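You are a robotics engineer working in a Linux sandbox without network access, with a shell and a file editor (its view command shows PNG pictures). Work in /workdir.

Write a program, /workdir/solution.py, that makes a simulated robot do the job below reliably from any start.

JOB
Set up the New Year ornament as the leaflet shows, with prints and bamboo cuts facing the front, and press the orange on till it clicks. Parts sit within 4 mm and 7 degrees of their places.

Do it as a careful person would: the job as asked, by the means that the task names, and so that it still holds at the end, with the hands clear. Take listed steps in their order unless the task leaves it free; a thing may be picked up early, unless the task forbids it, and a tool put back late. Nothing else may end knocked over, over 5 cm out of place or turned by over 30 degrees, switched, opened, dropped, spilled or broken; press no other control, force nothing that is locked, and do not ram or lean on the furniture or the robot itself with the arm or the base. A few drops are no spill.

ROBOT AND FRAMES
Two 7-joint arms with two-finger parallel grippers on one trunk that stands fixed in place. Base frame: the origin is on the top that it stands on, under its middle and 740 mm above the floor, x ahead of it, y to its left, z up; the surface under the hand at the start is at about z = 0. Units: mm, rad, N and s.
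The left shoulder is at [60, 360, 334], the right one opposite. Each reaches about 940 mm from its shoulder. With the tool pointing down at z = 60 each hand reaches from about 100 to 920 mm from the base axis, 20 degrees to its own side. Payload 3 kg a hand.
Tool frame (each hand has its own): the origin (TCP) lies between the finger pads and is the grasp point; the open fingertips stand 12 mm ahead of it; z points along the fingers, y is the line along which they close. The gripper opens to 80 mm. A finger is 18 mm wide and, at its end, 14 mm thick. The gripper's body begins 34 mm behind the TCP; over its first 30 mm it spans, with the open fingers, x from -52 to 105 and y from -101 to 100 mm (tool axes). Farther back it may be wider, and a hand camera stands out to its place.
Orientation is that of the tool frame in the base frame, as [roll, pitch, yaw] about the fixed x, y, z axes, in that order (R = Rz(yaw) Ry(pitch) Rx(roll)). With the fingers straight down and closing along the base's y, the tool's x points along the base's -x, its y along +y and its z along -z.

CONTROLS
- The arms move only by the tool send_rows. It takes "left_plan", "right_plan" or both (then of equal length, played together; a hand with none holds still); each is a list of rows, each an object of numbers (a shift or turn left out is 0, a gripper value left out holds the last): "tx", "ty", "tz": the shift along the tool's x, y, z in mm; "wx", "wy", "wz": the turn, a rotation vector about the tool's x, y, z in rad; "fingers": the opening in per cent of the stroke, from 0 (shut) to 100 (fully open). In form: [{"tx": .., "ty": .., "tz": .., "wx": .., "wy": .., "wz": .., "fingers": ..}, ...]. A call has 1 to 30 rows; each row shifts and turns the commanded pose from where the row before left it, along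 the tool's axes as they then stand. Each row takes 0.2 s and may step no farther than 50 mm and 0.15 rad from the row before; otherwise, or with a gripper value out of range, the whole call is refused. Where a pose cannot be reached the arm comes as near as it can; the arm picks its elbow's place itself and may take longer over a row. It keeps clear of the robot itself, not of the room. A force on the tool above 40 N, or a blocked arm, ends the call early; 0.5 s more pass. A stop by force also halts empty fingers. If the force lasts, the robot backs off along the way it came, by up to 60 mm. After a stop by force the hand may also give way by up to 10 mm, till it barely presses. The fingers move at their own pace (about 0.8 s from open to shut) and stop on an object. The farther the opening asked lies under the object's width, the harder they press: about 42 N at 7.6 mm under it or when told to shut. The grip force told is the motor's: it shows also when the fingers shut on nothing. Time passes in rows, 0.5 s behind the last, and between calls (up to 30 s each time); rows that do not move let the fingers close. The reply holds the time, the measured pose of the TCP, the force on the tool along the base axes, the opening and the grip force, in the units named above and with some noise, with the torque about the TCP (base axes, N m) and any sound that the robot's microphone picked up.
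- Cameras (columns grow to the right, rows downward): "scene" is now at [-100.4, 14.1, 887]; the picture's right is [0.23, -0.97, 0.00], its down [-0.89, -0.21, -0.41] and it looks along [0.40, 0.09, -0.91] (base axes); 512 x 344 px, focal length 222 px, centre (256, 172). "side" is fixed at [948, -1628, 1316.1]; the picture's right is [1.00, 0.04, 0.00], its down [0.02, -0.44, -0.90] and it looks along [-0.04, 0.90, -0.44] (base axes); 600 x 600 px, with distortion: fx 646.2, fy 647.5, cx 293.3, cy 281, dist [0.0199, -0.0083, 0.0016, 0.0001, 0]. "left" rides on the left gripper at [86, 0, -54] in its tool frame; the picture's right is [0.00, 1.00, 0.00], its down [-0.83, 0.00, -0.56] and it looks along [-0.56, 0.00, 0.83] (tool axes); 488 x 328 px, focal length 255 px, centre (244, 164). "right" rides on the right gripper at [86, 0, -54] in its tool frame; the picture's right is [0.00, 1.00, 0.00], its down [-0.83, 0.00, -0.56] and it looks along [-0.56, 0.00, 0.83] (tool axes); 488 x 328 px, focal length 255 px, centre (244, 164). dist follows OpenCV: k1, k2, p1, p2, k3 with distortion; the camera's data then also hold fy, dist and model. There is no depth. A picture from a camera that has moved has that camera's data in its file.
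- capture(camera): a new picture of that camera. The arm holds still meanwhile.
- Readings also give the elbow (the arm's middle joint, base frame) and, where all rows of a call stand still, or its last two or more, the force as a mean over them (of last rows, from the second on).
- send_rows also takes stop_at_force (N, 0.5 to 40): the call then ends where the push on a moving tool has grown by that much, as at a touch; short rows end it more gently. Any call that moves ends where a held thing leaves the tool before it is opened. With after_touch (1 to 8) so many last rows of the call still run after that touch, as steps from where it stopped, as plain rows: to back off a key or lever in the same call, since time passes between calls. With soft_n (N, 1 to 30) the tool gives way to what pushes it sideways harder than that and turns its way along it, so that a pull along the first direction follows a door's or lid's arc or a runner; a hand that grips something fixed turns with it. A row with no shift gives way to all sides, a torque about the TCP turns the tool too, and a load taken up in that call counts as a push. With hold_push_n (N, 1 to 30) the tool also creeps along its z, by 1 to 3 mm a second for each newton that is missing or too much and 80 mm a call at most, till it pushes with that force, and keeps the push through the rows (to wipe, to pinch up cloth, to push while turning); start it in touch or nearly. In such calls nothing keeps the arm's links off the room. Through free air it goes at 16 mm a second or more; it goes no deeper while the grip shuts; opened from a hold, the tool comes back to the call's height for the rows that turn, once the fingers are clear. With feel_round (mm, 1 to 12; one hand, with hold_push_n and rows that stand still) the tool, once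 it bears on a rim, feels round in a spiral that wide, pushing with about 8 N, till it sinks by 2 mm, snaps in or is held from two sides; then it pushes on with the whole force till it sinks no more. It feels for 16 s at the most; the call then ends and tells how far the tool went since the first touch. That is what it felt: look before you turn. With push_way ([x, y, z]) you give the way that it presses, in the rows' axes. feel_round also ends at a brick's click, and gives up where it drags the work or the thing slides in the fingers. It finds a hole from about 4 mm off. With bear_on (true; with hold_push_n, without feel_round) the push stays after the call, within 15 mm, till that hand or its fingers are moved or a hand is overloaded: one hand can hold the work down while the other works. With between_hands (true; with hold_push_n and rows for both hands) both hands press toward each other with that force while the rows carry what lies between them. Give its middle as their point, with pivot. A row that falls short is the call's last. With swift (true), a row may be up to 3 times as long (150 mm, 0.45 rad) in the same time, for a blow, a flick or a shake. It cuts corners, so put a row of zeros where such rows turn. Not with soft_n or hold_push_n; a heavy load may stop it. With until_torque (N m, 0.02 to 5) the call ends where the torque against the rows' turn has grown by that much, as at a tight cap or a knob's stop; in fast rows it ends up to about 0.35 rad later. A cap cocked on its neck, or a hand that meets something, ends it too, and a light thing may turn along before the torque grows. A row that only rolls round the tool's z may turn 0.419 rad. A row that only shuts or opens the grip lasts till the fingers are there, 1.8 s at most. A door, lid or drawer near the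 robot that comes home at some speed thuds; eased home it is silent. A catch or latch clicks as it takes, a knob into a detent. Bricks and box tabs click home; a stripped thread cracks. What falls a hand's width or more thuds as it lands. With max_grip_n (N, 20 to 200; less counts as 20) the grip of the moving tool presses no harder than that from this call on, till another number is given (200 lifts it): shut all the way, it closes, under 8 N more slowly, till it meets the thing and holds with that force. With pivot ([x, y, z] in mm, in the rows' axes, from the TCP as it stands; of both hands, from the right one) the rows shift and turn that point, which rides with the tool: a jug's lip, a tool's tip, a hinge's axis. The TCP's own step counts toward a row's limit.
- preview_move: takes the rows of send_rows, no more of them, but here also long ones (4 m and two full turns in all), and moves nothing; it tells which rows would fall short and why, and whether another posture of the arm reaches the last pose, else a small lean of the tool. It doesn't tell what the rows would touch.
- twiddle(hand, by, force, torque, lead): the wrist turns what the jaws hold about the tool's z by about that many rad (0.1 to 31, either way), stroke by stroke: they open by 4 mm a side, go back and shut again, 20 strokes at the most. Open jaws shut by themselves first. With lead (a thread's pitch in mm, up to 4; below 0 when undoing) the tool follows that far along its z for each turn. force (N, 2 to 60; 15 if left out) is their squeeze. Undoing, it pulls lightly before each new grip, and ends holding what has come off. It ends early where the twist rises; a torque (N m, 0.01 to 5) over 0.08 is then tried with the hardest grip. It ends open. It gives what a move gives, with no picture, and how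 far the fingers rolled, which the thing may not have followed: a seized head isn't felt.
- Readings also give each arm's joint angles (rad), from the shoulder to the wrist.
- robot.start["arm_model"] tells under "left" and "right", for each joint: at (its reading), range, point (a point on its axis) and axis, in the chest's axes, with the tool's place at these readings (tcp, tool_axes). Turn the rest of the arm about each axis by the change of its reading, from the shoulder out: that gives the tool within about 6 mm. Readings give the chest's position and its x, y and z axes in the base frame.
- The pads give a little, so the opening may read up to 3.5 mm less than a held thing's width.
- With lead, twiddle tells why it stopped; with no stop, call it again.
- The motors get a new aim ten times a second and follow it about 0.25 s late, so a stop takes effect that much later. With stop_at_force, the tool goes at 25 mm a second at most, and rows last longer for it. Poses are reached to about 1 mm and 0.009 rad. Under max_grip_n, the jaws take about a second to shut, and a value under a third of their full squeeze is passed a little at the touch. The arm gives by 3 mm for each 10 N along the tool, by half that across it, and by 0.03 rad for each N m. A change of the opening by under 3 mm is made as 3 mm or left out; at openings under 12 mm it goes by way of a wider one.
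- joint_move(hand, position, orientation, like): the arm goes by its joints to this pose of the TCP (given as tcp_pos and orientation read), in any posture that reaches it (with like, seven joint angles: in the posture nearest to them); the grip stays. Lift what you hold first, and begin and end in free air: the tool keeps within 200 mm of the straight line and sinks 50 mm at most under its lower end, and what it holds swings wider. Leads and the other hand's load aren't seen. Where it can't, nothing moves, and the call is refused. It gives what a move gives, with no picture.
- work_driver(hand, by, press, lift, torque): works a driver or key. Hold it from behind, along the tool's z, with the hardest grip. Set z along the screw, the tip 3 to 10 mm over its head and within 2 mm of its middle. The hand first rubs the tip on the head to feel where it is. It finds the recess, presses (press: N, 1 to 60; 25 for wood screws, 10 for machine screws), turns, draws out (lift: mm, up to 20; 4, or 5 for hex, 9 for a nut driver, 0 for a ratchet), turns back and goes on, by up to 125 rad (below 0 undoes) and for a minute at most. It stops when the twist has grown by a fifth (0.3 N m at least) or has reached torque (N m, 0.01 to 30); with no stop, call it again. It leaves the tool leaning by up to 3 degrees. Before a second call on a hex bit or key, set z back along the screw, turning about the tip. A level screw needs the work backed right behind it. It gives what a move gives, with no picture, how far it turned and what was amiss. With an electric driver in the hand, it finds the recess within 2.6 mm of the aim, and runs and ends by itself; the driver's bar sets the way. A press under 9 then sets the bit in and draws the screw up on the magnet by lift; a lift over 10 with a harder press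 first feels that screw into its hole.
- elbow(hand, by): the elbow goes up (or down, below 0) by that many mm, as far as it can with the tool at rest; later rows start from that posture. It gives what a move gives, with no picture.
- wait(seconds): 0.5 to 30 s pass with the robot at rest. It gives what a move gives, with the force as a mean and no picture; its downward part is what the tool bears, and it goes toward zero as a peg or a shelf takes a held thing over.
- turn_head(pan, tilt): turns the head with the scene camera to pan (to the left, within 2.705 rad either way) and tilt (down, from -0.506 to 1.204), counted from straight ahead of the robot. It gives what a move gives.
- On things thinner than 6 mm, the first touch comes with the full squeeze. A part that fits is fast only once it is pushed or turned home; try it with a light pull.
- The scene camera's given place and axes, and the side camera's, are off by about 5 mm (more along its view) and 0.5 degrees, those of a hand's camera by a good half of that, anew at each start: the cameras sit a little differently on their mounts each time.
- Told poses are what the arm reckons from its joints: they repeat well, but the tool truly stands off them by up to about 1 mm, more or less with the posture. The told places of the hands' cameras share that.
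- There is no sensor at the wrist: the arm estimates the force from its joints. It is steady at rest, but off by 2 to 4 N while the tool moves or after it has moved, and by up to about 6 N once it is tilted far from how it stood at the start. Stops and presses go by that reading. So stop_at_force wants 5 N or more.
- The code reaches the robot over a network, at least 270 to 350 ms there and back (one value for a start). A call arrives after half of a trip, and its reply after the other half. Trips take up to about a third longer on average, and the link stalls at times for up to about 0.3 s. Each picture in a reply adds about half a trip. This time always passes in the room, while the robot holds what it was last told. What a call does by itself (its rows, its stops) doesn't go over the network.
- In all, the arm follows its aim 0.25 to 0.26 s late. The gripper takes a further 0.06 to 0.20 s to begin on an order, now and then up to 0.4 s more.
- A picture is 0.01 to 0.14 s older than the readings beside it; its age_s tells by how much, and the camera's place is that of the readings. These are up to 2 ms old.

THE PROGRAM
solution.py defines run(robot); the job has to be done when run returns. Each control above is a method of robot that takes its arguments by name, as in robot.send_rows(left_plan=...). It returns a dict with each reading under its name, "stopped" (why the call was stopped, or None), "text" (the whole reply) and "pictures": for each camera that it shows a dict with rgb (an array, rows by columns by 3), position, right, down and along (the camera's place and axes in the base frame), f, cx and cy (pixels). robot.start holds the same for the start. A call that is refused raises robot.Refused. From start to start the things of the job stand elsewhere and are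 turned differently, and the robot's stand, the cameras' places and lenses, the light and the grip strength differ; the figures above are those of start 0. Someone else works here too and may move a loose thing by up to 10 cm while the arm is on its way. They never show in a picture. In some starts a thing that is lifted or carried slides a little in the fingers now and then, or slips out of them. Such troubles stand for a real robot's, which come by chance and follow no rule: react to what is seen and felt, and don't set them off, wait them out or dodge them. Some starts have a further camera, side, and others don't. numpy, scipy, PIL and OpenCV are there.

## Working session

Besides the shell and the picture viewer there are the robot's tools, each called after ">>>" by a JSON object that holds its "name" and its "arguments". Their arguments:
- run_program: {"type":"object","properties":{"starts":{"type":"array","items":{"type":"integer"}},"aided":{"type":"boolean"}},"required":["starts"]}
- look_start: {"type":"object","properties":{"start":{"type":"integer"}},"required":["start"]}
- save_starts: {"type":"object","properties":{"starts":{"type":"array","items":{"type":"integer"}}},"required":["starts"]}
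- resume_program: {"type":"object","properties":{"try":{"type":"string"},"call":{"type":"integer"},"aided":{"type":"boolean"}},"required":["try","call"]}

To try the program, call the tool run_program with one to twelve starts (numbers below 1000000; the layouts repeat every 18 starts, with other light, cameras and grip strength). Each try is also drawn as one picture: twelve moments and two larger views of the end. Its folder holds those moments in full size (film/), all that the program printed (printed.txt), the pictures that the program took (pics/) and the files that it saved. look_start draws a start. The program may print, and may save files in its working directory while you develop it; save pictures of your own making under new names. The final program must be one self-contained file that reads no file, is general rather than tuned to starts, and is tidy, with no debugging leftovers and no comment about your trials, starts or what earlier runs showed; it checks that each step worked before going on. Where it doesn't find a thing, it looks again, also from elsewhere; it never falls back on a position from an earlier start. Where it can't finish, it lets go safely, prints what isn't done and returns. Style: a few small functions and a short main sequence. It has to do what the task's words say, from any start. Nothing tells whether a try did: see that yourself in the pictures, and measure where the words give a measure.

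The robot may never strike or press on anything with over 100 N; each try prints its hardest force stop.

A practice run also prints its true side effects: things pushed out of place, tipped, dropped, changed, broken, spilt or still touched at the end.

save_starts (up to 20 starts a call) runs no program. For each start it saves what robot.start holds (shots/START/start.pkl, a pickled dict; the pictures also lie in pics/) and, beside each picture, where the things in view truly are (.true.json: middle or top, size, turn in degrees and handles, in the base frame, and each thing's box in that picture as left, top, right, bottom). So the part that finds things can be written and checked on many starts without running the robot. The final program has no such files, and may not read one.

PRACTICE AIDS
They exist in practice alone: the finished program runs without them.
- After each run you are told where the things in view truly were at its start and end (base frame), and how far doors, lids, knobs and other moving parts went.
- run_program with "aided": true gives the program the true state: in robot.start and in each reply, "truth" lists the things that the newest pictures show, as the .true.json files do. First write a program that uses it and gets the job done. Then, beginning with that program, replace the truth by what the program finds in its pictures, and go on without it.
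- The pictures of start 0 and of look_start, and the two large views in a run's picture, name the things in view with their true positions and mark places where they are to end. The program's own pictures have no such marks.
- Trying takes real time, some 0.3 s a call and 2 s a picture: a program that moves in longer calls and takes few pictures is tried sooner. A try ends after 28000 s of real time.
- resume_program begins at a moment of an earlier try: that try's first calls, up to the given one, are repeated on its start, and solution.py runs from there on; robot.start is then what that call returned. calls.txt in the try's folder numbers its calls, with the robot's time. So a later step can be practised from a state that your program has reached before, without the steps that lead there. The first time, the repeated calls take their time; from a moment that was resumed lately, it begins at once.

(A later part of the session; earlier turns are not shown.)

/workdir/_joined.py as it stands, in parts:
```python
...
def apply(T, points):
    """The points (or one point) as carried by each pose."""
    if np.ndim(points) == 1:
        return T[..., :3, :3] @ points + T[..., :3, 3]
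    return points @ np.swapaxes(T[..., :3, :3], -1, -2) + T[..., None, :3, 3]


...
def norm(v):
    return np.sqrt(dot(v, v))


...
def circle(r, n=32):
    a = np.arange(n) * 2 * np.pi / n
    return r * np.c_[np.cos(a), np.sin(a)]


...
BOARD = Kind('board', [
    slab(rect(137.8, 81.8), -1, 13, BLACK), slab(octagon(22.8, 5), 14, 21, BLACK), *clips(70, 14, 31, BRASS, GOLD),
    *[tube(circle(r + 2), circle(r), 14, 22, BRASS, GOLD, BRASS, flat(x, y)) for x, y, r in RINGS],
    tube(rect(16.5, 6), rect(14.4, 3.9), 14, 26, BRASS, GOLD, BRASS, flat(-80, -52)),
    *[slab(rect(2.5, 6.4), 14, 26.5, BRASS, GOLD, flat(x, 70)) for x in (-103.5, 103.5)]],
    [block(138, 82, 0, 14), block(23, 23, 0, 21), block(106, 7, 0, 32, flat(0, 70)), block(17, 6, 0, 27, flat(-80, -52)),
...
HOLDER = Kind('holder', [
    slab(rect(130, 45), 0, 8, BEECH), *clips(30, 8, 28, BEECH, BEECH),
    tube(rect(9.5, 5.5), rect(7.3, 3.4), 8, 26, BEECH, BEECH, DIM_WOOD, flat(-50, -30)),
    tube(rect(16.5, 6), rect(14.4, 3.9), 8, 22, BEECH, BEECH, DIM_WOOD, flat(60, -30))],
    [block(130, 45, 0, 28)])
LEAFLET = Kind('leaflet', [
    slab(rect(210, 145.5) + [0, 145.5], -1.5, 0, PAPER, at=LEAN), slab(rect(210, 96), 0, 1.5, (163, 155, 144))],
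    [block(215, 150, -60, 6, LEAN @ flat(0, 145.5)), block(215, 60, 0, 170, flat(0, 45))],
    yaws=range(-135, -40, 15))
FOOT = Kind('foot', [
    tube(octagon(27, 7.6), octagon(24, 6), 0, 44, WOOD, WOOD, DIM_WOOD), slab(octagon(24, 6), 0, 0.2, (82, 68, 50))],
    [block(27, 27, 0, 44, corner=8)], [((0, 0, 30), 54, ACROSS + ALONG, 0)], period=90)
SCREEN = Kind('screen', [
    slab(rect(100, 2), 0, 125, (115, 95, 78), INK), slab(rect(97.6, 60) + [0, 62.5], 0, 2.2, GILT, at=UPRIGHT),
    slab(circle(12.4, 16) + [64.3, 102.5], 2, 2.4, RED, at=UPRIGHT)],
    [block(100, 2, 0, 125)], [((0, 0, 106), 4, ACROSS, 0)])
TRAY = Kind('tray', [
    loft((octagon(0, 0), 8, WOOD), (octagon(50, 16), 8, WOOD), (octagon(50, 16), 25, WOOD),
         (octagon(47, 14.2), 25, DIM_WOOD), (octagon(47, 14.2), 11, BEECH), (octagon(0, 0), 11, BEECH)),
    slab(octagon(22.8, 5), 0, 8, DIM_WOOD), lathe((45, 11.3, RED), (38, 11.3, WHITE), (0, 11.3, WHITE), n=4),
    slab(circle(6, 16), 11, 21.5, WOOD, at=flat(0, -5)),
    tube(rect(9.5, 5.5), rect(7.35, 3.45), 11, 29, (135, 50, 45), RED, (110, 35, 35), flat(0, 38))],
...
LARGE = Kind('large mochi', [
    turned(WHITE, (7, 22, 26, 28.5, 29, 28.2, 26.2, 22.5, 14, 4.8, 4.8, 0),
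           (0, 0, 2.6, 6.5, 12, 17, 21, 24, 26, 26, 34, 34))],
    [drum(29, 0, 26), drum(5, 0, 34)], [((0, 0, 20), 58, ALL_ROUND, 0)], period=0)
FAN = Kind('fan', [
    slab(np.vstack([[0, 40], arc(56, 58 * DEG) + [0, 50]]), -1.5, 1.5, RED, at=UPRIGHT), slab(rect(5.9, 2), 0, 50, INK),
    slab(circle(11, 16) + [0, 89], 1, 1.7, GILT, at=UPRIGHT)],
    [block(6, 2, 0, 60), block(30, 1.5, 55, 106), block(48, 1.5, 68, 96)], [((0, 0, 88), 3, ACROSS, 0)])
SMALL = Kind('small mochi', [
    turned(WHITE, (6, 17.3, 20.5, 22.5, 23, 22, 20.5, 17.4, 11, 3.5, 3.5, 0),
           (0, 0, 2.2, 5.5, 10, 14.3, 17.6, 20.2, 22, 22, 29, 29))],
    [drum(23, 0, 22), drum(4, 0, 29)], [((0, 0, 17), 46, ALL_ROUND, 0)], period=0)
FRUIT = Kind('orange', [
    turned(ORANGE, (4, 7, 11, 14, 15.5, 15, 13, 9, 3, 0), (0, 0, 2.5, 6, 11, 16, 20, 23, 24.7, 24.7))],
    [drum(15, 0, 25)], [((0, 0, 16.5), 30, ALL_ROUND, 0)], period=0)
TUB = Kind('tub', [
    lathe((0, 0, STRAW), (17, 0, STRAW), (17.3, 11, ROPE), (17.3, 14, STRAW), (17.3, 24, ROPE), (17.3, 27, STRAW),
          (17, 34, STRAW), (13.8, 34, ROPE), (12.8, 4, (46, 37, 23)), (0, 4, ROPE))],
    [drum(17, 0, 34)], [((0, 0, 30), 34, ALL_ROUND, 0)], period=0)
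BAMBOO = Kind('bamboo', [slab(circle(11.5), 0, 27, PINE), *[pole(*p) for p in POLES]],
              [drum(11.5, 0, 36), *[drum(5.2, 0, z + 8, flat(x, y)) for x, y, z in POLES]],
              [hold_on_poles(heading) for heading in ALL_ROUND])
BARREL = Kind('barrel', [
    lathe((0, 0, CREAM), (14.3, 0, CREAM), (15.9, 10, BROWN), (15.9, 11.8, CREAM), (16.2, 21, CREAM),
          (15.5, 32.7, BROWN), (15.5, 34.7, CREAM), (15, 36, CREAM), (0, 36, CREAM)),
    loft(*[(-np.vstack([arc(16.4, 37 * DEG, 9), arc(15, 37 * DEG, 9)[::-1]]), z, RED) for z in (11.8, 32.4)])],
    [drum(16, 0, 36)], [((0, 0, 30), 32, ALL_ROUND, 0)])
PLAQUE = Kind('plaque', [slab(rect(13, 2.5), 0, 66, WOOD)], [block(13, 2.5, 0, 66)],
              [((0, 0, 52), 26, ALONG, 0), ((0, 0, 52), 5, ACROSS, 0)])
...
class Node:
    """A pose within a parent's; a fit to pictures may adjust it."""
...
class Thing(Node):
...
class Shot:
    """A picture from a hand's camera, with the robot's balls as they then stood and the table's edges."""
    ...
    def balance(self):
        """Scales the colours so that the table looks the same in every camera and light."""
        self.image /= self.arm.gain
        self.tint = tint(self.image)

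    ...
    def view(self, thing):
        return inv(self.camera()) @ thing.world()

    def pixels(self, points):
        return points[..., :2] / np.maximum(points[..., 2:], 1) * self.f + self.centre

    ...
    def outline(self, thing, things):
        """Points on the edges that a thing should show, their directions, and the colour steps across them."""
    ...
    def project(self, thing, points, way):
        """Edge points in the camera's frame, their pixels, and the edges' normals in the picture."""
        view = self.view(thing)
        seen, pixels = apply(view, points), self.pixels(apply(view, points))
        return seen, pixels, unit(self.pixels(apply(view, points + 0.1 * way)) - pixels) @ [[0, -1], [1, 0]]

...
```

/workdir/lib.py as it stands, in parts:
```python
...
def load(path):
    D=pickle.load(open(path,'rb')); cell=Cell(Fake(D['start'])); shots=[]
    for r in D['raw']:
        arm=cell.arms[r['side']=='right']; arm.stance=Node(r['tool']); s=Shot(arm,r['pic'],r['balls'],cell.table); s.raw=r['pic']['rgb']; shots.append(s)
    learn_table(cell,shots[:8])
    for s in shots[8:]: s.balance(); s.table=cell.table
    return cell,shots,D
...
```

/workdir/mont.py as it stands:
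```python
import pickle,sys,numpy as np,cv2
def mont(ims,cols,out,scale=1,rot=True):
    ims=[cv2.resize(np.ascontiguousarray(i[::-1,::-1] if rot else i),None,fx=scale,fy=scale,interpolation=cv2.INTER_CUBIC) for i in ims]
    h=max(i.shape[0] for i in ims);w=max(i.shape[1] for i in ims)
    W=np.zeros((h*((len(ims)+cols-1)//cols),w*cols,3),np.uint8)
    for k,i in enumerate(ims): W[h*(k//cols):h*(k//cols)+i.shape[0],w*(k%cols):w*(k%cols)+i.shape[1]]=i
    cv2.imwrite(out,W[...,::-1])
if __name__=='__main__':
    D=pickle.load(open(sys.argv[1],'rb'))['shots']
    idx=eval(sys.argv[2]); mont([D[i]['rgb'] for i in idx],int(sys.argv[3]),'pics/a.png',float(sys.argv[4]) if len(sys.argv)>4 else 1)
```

>>> {"name": "run_program", "arguments": {"starts": [4,6], "aided": true}}

```text
start 4: the program ran to its end; ended at 543 s after 276 calls; force stops 0; side effects: none; picture: runs/018_start4/film.png
truly, at the start (base frame, mm): lacquer board middle [353.0, 9.0, 16.0], turned -87.0 degrees; offering stand foot middle [507.0, 78.0, 22.0], turned -170.0 degrees; offering tray middle [195.0, 221.0, 15.0], turned 91.0 degrees; large mochi middle [373.0, 398.0, 17.0], turned 150.0 degrees; small mochi middle [192.0, 66.0, 15.0], turned -141.0 degrees; straw tub middle [164.0, -22.0, 17.0], turned -158.0 degrees; bamboo bundle middle [330.0, -242.0, 50.0], turned -43.0 degrees; straw tub middle [233.0, -364.0, 17.0], turned 155.0 degrees; bamboo bundle middle [446.0, -254.0, 50.0], turned -94.0 degrees; sake barrel middle [392.0, -361.0, 18.0], turned -64.0 degrees; gold screen middle [579.0, -316.0, 71.0], turned -78.0 degrees; red fan middle [510.0, -280.0, 61.0], turned -78.0 degrees; greeting plaque middle [533.0, -387.0, 41.0], turned -78.0 degrees;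 leaflet middle [672.0, 174.0, 133.0], turned -87.0 degrees; ornament holder middle [550.0, -322.0, 14.0], turned -78.0 degrees
truly, at the end (base frame, mm): lacquer board middle [353.0, 9.0, 16.0], turned -87.0 degrees; offering stand foot middle [353.0, 8.0, 36.0], turned -87.0 degrees; offering tray middle [354.0, 8.0, 65.0], turned -87.0 degrees; large mochi middle [348.0, 8.0, 79.0], turned 54.0 degrees; small mochi middle [192.0, 66.0, 15.0], turned -141.0 degrees; straw tub middle [164.0, -22.0, 17.0], turned -158.0 degrees; bamboo bundle middle [330.0, -242.0, 50.0], turned -43.0 degrees; straw tub middle [233.0, -364.0, 17.0], turned 155.0 degrees; bamboo bundle middle [446.0, -254.0, 50.0], turned -94.0 degrees; sake barrel middle [392.0, -361.0, 18.0], turned -64.0 degrees; gold screen middle [422.0, 11.0, 77.0], turned -87.0 degrees; red fan middle [510.0, -280.0, 61.0], turned -78.0 degrees; greeting plaque middle [533.0, -387.0, 41.0], turned -78.0 degrees; ornament holder middle [550.0, -322.0, 14.0], turned -78.0 degrees; leaflet middle [672.0, 174.0, 133.0], turned -87.0 degrees
Trying another view: the left arm has no clear way
 1264, in seize
    cell.park(cell.other(arm))
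    ~~~~~~~~~^^^^^^^^^^^^^^^^^
  File "solution.py", line 862, in park
    self.travel(arm, PARKED)
    ~~~~~~~~~~~^^^^^^^^^^^^^
  File "solution.py", line 844, in travel
    way = self.route(arm, goal)
  File "solution.py", line 838, in route
    raise Trouble(f'the {arm.side} arm has no clear way')
<run_path>.Trouble: the right arm has no clear way

start 6: the program ran to its end; ended at 504 s after 265 calls; force stops 0; side effects: none; picture: runs/018_start6/film.png
truly, at the start (base frame, mm): lacquer board middle [377.0, 174.0, 16.0], turned -86.0 degrees; offering stand foot middle [506.0, 522.0, 22.0], turned -122.0 degrees; offering tray middle [331.0, 576.0, 15.0], turned 15.0 degrees; large mochi middle [532.0, 59.0, 17.0], turned -12.0 degrees; small mochi middle [441.0, 656.0, 15.0], turned -106.0 degrees; straw tub middle [150.0, 169.0, 17.0], turned 74.0 degrees; bamboo bundle middle [279.0, -7.0, 50.0], turned -77.0 degrees; straw tub middle [214.0, 248.0, 17.0], turned 172.0 degrees; bamboo bundle middle [274.0, -56.0, 50.0], turned -151.0 degrees; sake barrel middle [540.0, -135.0, 18.0], turned 100.0 degrees; gold screen middle [469.0, -139.0, 71.0], turned -92.0 degrees; red fan middle [411.0, -86.0, 61.0], turned -92.0 degrees; greeting plaque middle [406.0, -196.0, 41.0], turned -92.0 degrees; toy orange middle [516.0, 340.0, 12.0], turned 47.0 degrees; leaflet middle [711.0, 379.0, 133.0], turned -92.0 degrees; ornament holder middle [439.0, -137.0, 14.0], turned -92.0 degrees
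truly, at the end (base frame, mm): lacquer board middle [377.0, 174.0, 16.0], turned -86.0 degrees; offering stand foot middle [377.0, 175.0, 36.0], turned -176.0 degrees; offering tray middle [377.0, 175.0, 66.0], turned -86.0 degrees; large mochi middle [521.0, 85.0, 17.0], turned -24.0 degrees; small mochi middle [441.0, 656.0, 15.0], turned -106.0 degrees; straw tub middle [150.0, 169.0, 17.0], turned 74.0 degrees; bamboo bundle middle [279.0, -7.0, 50.0], turned -77.0 degrees; straw tub middle [214.0, 248.0, 17.0], turned 172.0 degrees; bamboo bundle middle [274.0, -56.0, 50.0], turned -151.0 degrees; sake barrel middle [540.0, -135.0, 18.0], turned 100.0 degrees; gold screen middle [447.0, 178.0, 77.0], turned -86.0 degrees; red fan middle [411.0, -86.0, 61.0], turned -92.0 degrees; greeting plaque middle [406.0, -196.0, 41.0], turned -92.0 degrees; toy orange middle [516.0, 340.0, 12.0], turned 47.0 degrees; ornament holder middle [439.0, -137.0, 14.0], turned -92.0 degrees; leaflet middle [711.0, 379.0, 133.0], turned -92.0 degrees
", line 858, in rise
    self.reach(arm, flat(z=min(height, 250)) @ arm.aim)
    ~~~~~~~~~~^^^^^^^^^^^^^^^^^^^^^^^^^^^^^^^^^^^^^^^^^
  File "solution.py", line 794, in reach
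    raise Trouble(f'the {arm.side} hand was stopped: {reply["stopped"]}')
<run_path>.Trouble: the right hand was stopped: stopped in row 3 (right hand): the held thing left the tool; the commanded pose is now the measured one
```

```bash
cd /workdir; cut -c1-200 runs/018_start4/log.txt | grep -v '^  File\|^    [a-z~^]\{4\}' ; echo; cut -c1-200 runs/018_start6/log.txt | tail -50 | grep -v '^  File\|^    [~^]\{4\}'
```

```text
  1 c100 t215 survey board [352.7   8.9  -0. ] -87 err [-0.3 -0.1 -1. ] yaw 0 tilt 0/0
  1 c100 t215 survey holder [ 549.6 -322.1   -0. ] -78 err [-0.4 -0.1 -0. ] yaw 0 tilt 0/0
  1 c100 t215 survey screen [ 578.9 -315.7    8. ] -78 err [-0.3  0.2 -0.5] yaw 0 tilt 0/0
  1 c100 t215 survey fan [ 509.6 -279.7    8. ] -78 err [-0.4  0.3 -0. ] yaw 0 tilt 0/0
  1 c100 t215 survey plaque [ 533.1 -387.2    8. ] -78 err [ 0.1 -0.2 -0. ] yaw 0 tilt 0/0
  1 c100 t215 survey leaflet [663.7 172.9   0. ] -92 err [-8.3 -1.2 -1.4] yaw -5 tilt 0/0
  1 c100 t215 survey tray [194.9 221.7   0. ] 91 err [-0.1  0.7 -0.5] yaw 0 tilt 0/0
  1 c100 t215 survey foot [506.4  78.6   0.1] 10 err [-0.5  0.6  0.1] yaw 0 tilt 0/0
  1 c100 t215 survey large mochi [372.  398.4  -0. ] 1 err [-1.   0.4 -0. ] yaw 0 tilt 0/0
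  1 c100 t215 survey small mochi [191.9  65.7  -0.1] -7 err [-0.1 -0.3 -0.6] yaw 0 tilt 0/0
  1 c100 t215 survey orange [444.7 334.9  -0. ] 9 err [-0.3 -0.1  0.3] yaw 0 tilt 0/0
  1 c100 t215 survey bamboo [ 330.2 -240.7    0. ] -44 err [ 0.2  1.3 -0.1] yaw -1 tilt 0/0
  1 c100 t215 survey bamboo [ 447.  -254.3    0. ] -94 err [ 1.  -0.3 -0.1] yaw -0 tilt 0/0
  1 c100 t215 survey barrel [ 393.7 -361.1    0. ] -62 err [ 1.6 -0.2  0. ] yaw 2 tilt 0/0
  1 c100 t215 survey tub [163.2 -22.6   0.1] 4 err [-0.8 -0.6  0.1] yaw 0 tilt 0/0
  1 c100 t215 survey tub [ 232.2 -364.4    0. ] -7 err [-0.8 -0.4  0. ] yaw 0 tilt 0/0
  2 c111 t232 foot take merit 0.61 r0.67/307 miss  err [-0.8  0.6  0.3] yaw 0 tilt 0/0 
  3 c114 t236 foot take merit 0.75 r0.67/413 miss  err [-0.8  0.5  0.2] yaw 0 tilt 0/0 
  4 c117 t240 foot between merit 0.31 r0.42/349 miss  err [-0.7  0.7  0.3] yaw 0 tilt 0/0 
  5 c118 t242 foot gripped right 54.0 of 54.0 pitch 0 cost 6  miss   
  6 c128 t267 foot watch merit 0.92 r0.71/322 l0.83/129 miss [ 0.6 27.2  0.3  0.3] err [0.4 0.5 0.2] yaw 0 tilt 0/0 slip [-0.2  0.1 -0.  -0.  -0.2 -0. ]
  7 c132 t273 foot watch merit 0.95 r0.72/350 l0.78/125 miss [ 0.8 11.1  0.3  0.3] err [0.4 0.3 0.1] yaw 0 tilt 0/0 slip [-0.3  0.1 -0.  -0.  -0.1 -0. ]
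  8 c134 t278 foot inserted None [-2.2 -2.1  3.2]  miss   
  9 c137 t283 foot watch merit 0.86 r0.75/349 l0.79/121 miss [0.7 0.8 0.4 0.3] err [ 0.1  0.2 -0.3] yaw 0 tilt 0/0 slip [-0.2  0.1 -0.1 -0.1 -0.2 -0. ]
 10 c143 t289 foot watch merit 1.20 r0.97/440 l0.97/211 miss [0.5 0.3 0.3 0.1] err [0.1 0.5 0.3] yaw 0 tilt 0/0 
 11 c150 t299 screen take merit 1.01 r0.98/503 miss  err [-0.1 -0.  -0.7] yaw 0 tilt 0/0 
 12 c153 t302 screen take merit 0.99 r0.97/544 miss  err [-0.1  0.2 -1. ] yaw 0 tilt 0/0 
 13 c156 t306 screen between merit 0.83 r0.88/271 miss  err [-0.1  0.1 -1.4] yaw 0 tilt 0/0 
 14 c157 t308 screen gripped right 4.0 of 4.0 pitch 0 cost 4  miss   
 15 c171 t351 screen watch merit 1.37 r0.86/42 l1.00/578 miss [ 1.8 39.4  0.5  0.1] err [ 0.9  0.2 -0.1] yaw -0 tilt 0/0 slip [-0.5 -0.1 -1.2  0.6  0.1 -0. ]
 16 c175 t358 screen watch merit 1.42 r0.89/38 l0.97/531 miss [ 0.2 22.   0.2  0. ] err [0.7 0.1 0.4] yaw -0 tilt 0/1 slip [-0.3 -0.1 -1.2  0.5  0.1 -0. ]
 17 c177 t368 screen inserted None [-1.3 -1.1  0. ]  miss   
 18 c180 t373 screen watch merit 1.45 r0.84/37 l0.99/368 miss [0.6 1.  0.3 0. ] err [ 0.2 -0.2  0.4] yaw -0 tilt 0/1 slip [-0.4 -0.  -1.3  0.4  0.1 -0. ]
 19 c186 t381 screen watch merit 1.46 r1.00/273 l0.99/445 miss [1.2 0.2 0.4 0.2] err [ 1.   0.4 -0.3] yaw 0 tilt 0/0 
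 20 c196 t400 tray take merit 1.09 r0.85/702 miss  err [ 0.2  0.4 -0.4] yaw 0 tilt 0/0 
 21 c199 t404 tray take merit 1.13 r0.86/641 miss  err [ 0.2  0.3 -0.4] yaw 0 tilt 0/0 
 22 c202 t407 tray between merit 1.06 r0.88/476 miss  err [ 0.4  0.3 -0.4] yaw 0 tilt 0/0 
 23 c203 t409 tray gripped right 2.2 of 3.0 pitch 0 cost 12  miss   
 24 c214 t443 tray watch merit 1.34 r0.87/492 l0.91/289 miss [ 0.7 27.4  0.5  0.4] err [-0.6 -0.1 -0.1] yaw -0 tilt 0/1 slip [ 0.2  0.1 -0.1 -0.4  0.1  0. ]
 25 c218 t449 tray watch merit 1.24 r0.85/490 l0.90/193 miss [ 0.8 12.1  0.5  0.4] err [-0.6 -0.1  0.6] yaw -0 tilt 1/1 slip [ 0.3  0.1 -0.1 -0.4  0.1  0. ]
 26 c220 t454 tray inserted None [-1.  -2.1  2.9]  miss   
 27 c223 t459 tray watch merit 1.13 r0.86/494 l0.91/150 miss [0.7 1.3 0.3 0.1] err [-0.2  0.6 -0.2] yaw 0 tilt 0/0 slip [ 0.3  0.1 -0.2 -0.1  0.1  0. ]
 28 c229 t467 tray watch merit 1.38 r0.86/811 l0.96/289 miss [0.6 1.2 0.1 0.1] err [-0.2  0.3 -0.4] yaw 0 tilt 0/0 
 29 c238 t483 large mochi take merit 0.98 r0.54/125 miss  err [-0.9 -0.2 -0.2] yaw 0 tilt 0/0 
 30 c241 t487 large mochi take merit 1.10 r0.65/207 miss  err [-0.5  0.9 -0.7] yaw -0 tilt 0/0 
 31 c244 t491 large mochi between merit 1.01 r0.54/291 miss  err [-0.3  1.7 -0.4] yaw -0 tilt 0/0 
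 32 c245 t493 large mochi gripped right 56.2 of 58.0 pitch -10 cost 9  miss   
 33 c257 t524 large mochi watch merit 1.08 r0.76/258 l0.32/72 miss [ 0.8 29.2  3.3  0. ] err [ 0.5  0.1 -1.5] yaw 0 tilt 3/0 slip [ 2.   0.1  0.  -0.  -3.2  0.1]
 34 c261 t531 large mochi watch merit 0.91 r0.64/255 l0.50/60 miss [ 1.1 15.3  0.4  0. ] err [-0.4  0.  -1.5] yaw -0 tilt 0/3 slip [ 2.   0.1 -0.2 -0.  -2.7  0.1]
 35 c265 t537 large mochi watch merit 0.90 r0.64/254 l0.49/61 miss [ 0.3 14.1  0.3  0. ] err [ 0.   0.3 -1.7] yaw -0 tilt 0/3 slip [ 2.1  0.1 -0.2 -0.  -2.7  0.1]
 36 c267 t543 large mochi inserted None [-0.2 -2.9  1.4]  miss   
 37 c270 t547 large mochi watch merit 0.75 r0.63/267 l0.49/63 miss [0.1 0.4 0.3 0. ] err [-0.2 -0.1 -1.3] yaw 0 tilt 0/3 slip [ 2.   0.1 -0.2 -0.1 -2.8  0.1]
 38 c276 t554 large mochi watch merit 1.06 r0.73/200 l0.83/110 miss [ 0.8 -0.5  0.3  0. ] err [ 0.3  0.4 -1.2] yaw -0 tilt 0/0 
Traceback (most recent call last):
<run_path>.Trouble: the right arm has no clear way


  7 c143 t268 foot watch merit 1.00 l0.64/307 r0.83/128 miss [ 0.5 10.9  0.3  0.1] err [ 0.   0.  -0.2] yaw 0 tilt 0/0 slip [ 0.1  0.1 -0.1 -0.  -0.1 -0. ]
  8 c145 t273 foot inserted None [ 1.5 -1.8  0.1]  miss   
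  9 c148 t276 foot watch merit 0.92 l0.61/305 r0.87/123 miss [0.2 1.  0.3 0.2] err [ 0.6 -0.7 -0.1] yaw 0 tilt 0/0 slip [ 0.1  0.2 -0.1 -0.1 -0.1 -0. ]
 10 c154 t283 foot watch merit 1.35 l0.99/479 r1.00/243 miss [0.3 0.5 0.1 0.2] err [ 0.7 -0.5  0.4] yaw 0 tilt 0/0 
 11 c165 t299 screen take merit 0.83 l0.97/493 miss  err [-0.5 -0.1 -0.6] yaw -0 tilt 0/0 
 12 c168 t302 screen take merit 1.01 l0.92/500 miss  err [-0.4 -0.1 -1. ] yaw -0 tilt 0/0 
 13 c171 t305 screen between merit 0.73 l0.84/319 miss  err [-0.4 -0.1 -1.4] yaw -0 tilt 0/0 
 14 c172 t307 screen gripped left 4.0 of 4.0 pitch 0 cost 5  miss   
 15 c184 t343 screen watch merit 1.39 l0.77/247 r0.97/545 miss [ 1.1 39.   0.3  0.1] err [ 0.9 -0.3  0.4] yaw -0 tilt 0/0 slip [ 0.6  0.1 -0.9 -0.3 -0.1  0. ]
 16 c188 t351 screen watch merit 1.34 l0.76/250 r0.91/478 miss [ 0.6 21.6  0.3  0.1] err [ 0.2 -0.1  0. ] yaw -0 tilt 0/0 slip [ 0.6  0.1 -1.  -0.3  0.   0. ]
 17 c190 t359 screen inserted None [-0.6  0.8  0.5]  miss   
 18 c193 t363 screen watch merit 1.37 l0.86/246 r0.94/343 miss [0.5 0.3 0.1 0. ] err [ 0.2 -0.  -0.3] yaw -0 tilt 0/0 slip [ 0.5  0.1 -0.8 -0.3 -0.1  0. ]
 19 c199 t371 screen watch merit 1.41 l0.89/528 r0.96/465 miss [0.7 0.  0.1 0. ] err [ 0.4 -0.3 -0.6] yaw -0 tilt 0/0 
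 20 c209 t388 tray take merit 1.17 l0.88/686 miss  err [-0.2 -0.1 -0.5] yaw -1 tilt 0/0 
 21 c212 t392 tray take merit 1.25 l0.87/612 miss  err [-0.3 -0.2 -0.4] yaw -0 tilt 0/0 
 22 c215 t395 tray between merit 1.12 l0.85/473 miss  err [-0.2 -0.2 -0.3] yaw -0 tilt 0/0 
 23 c216 t397 tray gripped left 2.2 of 3.0 pitch 0 cost 14  miss   
 24 c229 t428 tray watch merit 0.99 l0.54/503 r0.88/133 miss [ 0.5 23.8  1.5  0.3] err [0.3 0.1 0.2] yaw 0 tilt 1/0 slip [-0.8  0.1  4.   0.3  1.5  0. ]
 25 c233 t433 tray watch merit 1.40 l0.95/515 r0.92/92 miss [ 1.1 11.3  1.1  0.4] err [ 0.4 -0.  -0.3] yaw -0 tilt 1/1 slip [-0.2  0.   4.6  0.2  0.2  0. ]
 26 c237 t438 tray watch merit 1.41 l0.96/515 r0.87/84 miss [ 0.2 11.5  0.2  0.1] err [-0.3 -0.6 -0.1] yaw -0 tilt 0/0 slip [-0.3  0.   4.6  0.2  0.2  0. ]
 27 c239 t443 tray inserted None [0.7 0.1 1.6]  miss   
 28 c242 t448 tray watch merit 1.28 l0.90/527 r0.91/47 miss [0.2 1.3 0.5 0.1] err [ 0.6  0.1 -0.3] yaw -0 tilt 0/1 slip [-0.2  0.   4.6 -0.3  0.3  0. ]
 29 c248 t455 tray watch merit 1.44 l0.95/825 r0.94/253 miss [0.1 1.3 0.2 0. ] err [ 0.5 -1.  -0.3] yaw 0 tilt 0/0 
 30 c256 t469 large mochi take merit 1.00 r0.56/108 miss  err [ 0.9 -1.1 -0.1] yaw -0 tilt 0/0 
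 31 c259 t473 large mochi take merit 1.00 r0.54/189 miss  err [ 1.2 -0.6 -0.4] yaw 0 tilt 0/0 
 32 c262 t477 large mochi between merit 0.66 r0.18/280 miss  err [ 2.9 -0.2 -0.5] yaw -0 tilt 0/0 
 33 c263 t479 large mochi gripped right 56.8 of 58.0 pitch 0 cost 8  miss   
    stopped: send_rows stopped in row 3 (right hand): the held thing left the tool; the commanded pose is now the measured one
Traceback (most recent call last):
<run_path>.Trouble: the right hand was stopped: stopped in row 3 (right hand): the held thing left the tool; the commanded pose is now the measured one
```

View /workdir/runs/018_start4/film.png

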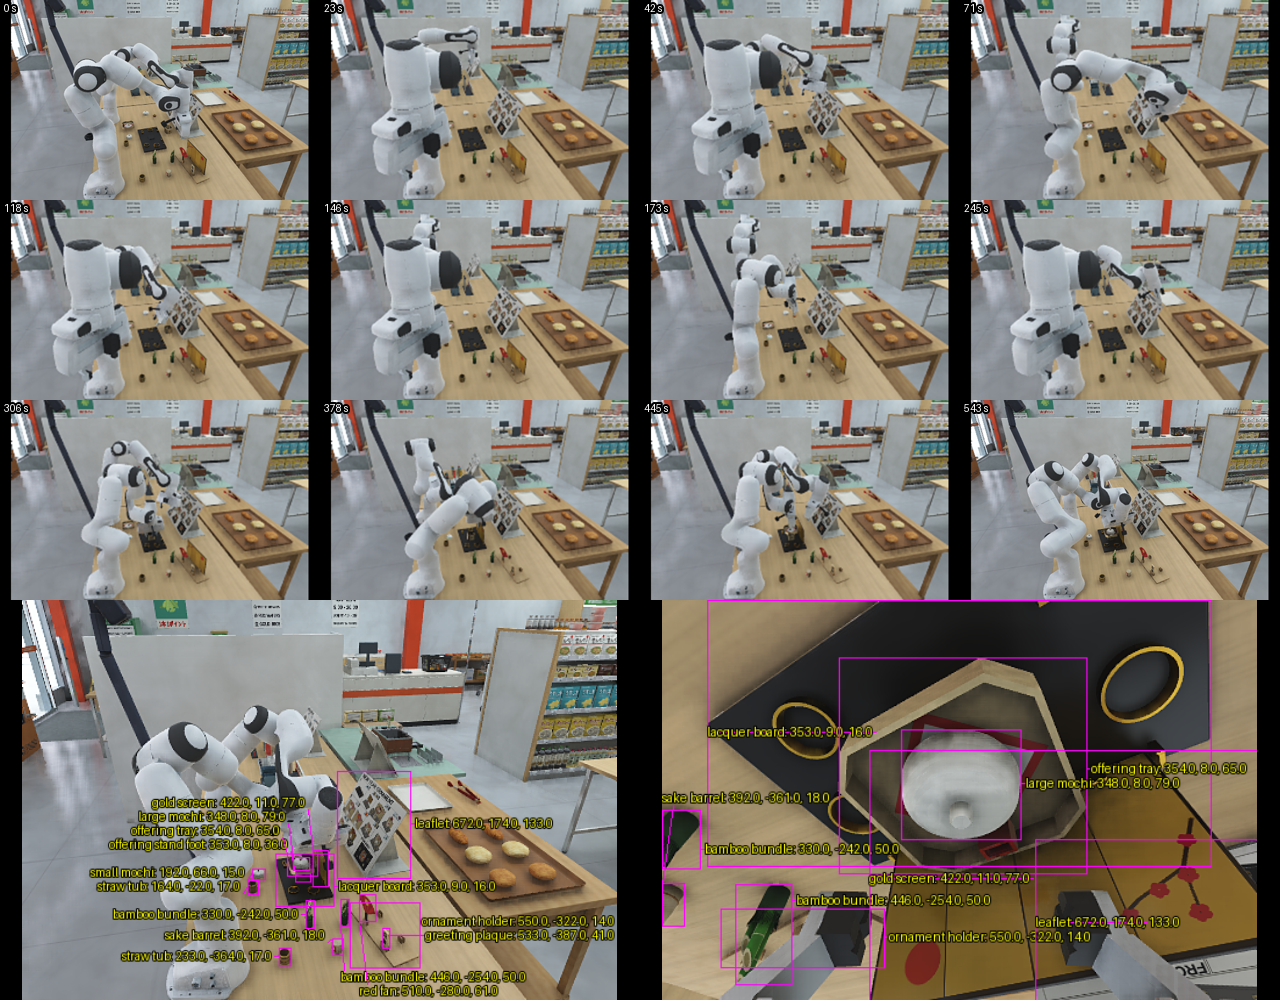

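```bash
cd /workdir && cat >> lib.py <<'EOF'
BYNAME={k.name:k for k in (BOARD,HOLDER,LEAFLET,FOOT,SCREEN,TRAY,LARGE,FAN,SMALL,FRUIT,TUB,BAMBOO,BARREL,PLAQUE)}
class FakeArm: pass
def snap(run,n):
    """a logged moment: shots, things, the subject, the record"""
    D=pickle.load(open(glob.glob(f'/workdir/runs/{run}')[0]+'/s%03d.pkl'%n,'rb')); shots=[]
    for r in D['shots']:
        a=FakeArm(); a.side=r['side']; a.stance=Node(r['stance']); a.mount=Node(r['mount']); a.gain=r['gain']
        rgb=cv2.imdecode(r['jpg'],1)
        s=Shot(a,dict(rgb=rgb,f=r['f'],cx=r['centre'][0]+.5,cy=r['centre'][1]+.5),r['balls'],r['table']); s.balance(); s.raw=rgb; s.rec=r; shots.append(s)
    things=[Thing(BYNAME[name],T) for name,T in D['things']]
    return shots,things,things[D['thing']],D
def zoom(shot,thing,things,size=480,subjects=None,plain=False,pad=1.25):
    c=apply(shot.view(thing),thing.shape.middle); u=shot.pixels(c); r=max(min(thing.shape.radius*pad/max(c[2],50)*shot.f,200),20); k=size/2/r
    M=np.array([[k,0,size/2-k*u[0]],[0,k,size/2-k*u[1]]]); im=cv2.warpAffine(np.clip(shot.image,0,255).astype(np.uint8),M,(size,size),flags=cv2.INTER_CUBIC)
    if not plain:
        for t in subjects or [thing]:
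            p,w,st=shot.outline(t,things)
            if len(p):
                for v,s in zip(shot.project(t,p,w)[1]*k+M[:,2],st): cv2.circle(im,(int(v[0]),int(v[1])),1,(0,255,255) if norm(s)>45 else (255,0,255),-1)
    return im
def sheet(ims,name,cols=4):
    ims=list(ims)
    while len(ims)%cols: ims.append(ims[0]*0)
    cv2.imwrite('/workdir/pics/'+name,np.vstack([np.hstack(ims[i:i+cols]) for i in range(0,len(ims),cols)])[...,::-1])
EOF
cat > show.py <<'EOF'
"""show.py run n n ...: zoomed overlays of logged moments"""
from lib import *
ims=[]
for a in sys.argv[1:]:
    if not a.isdigit(): run=a; continue
    shots,things,t,D=snap(run,int(a))
    for s in shots:
        im=zoom(s,t,things,subjects=[t]+([things[D['base']]] if D['base'] is not None else [])); cv2.putText(im,'%s %s %s'%(a,s.arm.side,D['what']),(5,20),0,.6,(255,255,0),2); ims.append(im)
sheet(ims,'show.png')
EOF
export OMP_NUM_THREADS=1 OPENBLAS_NUM_THREADS=1; python show.py 018_start4 2 3 4 29 30 31 33 37 018_start6 31 32
```

```text
(no output)
```

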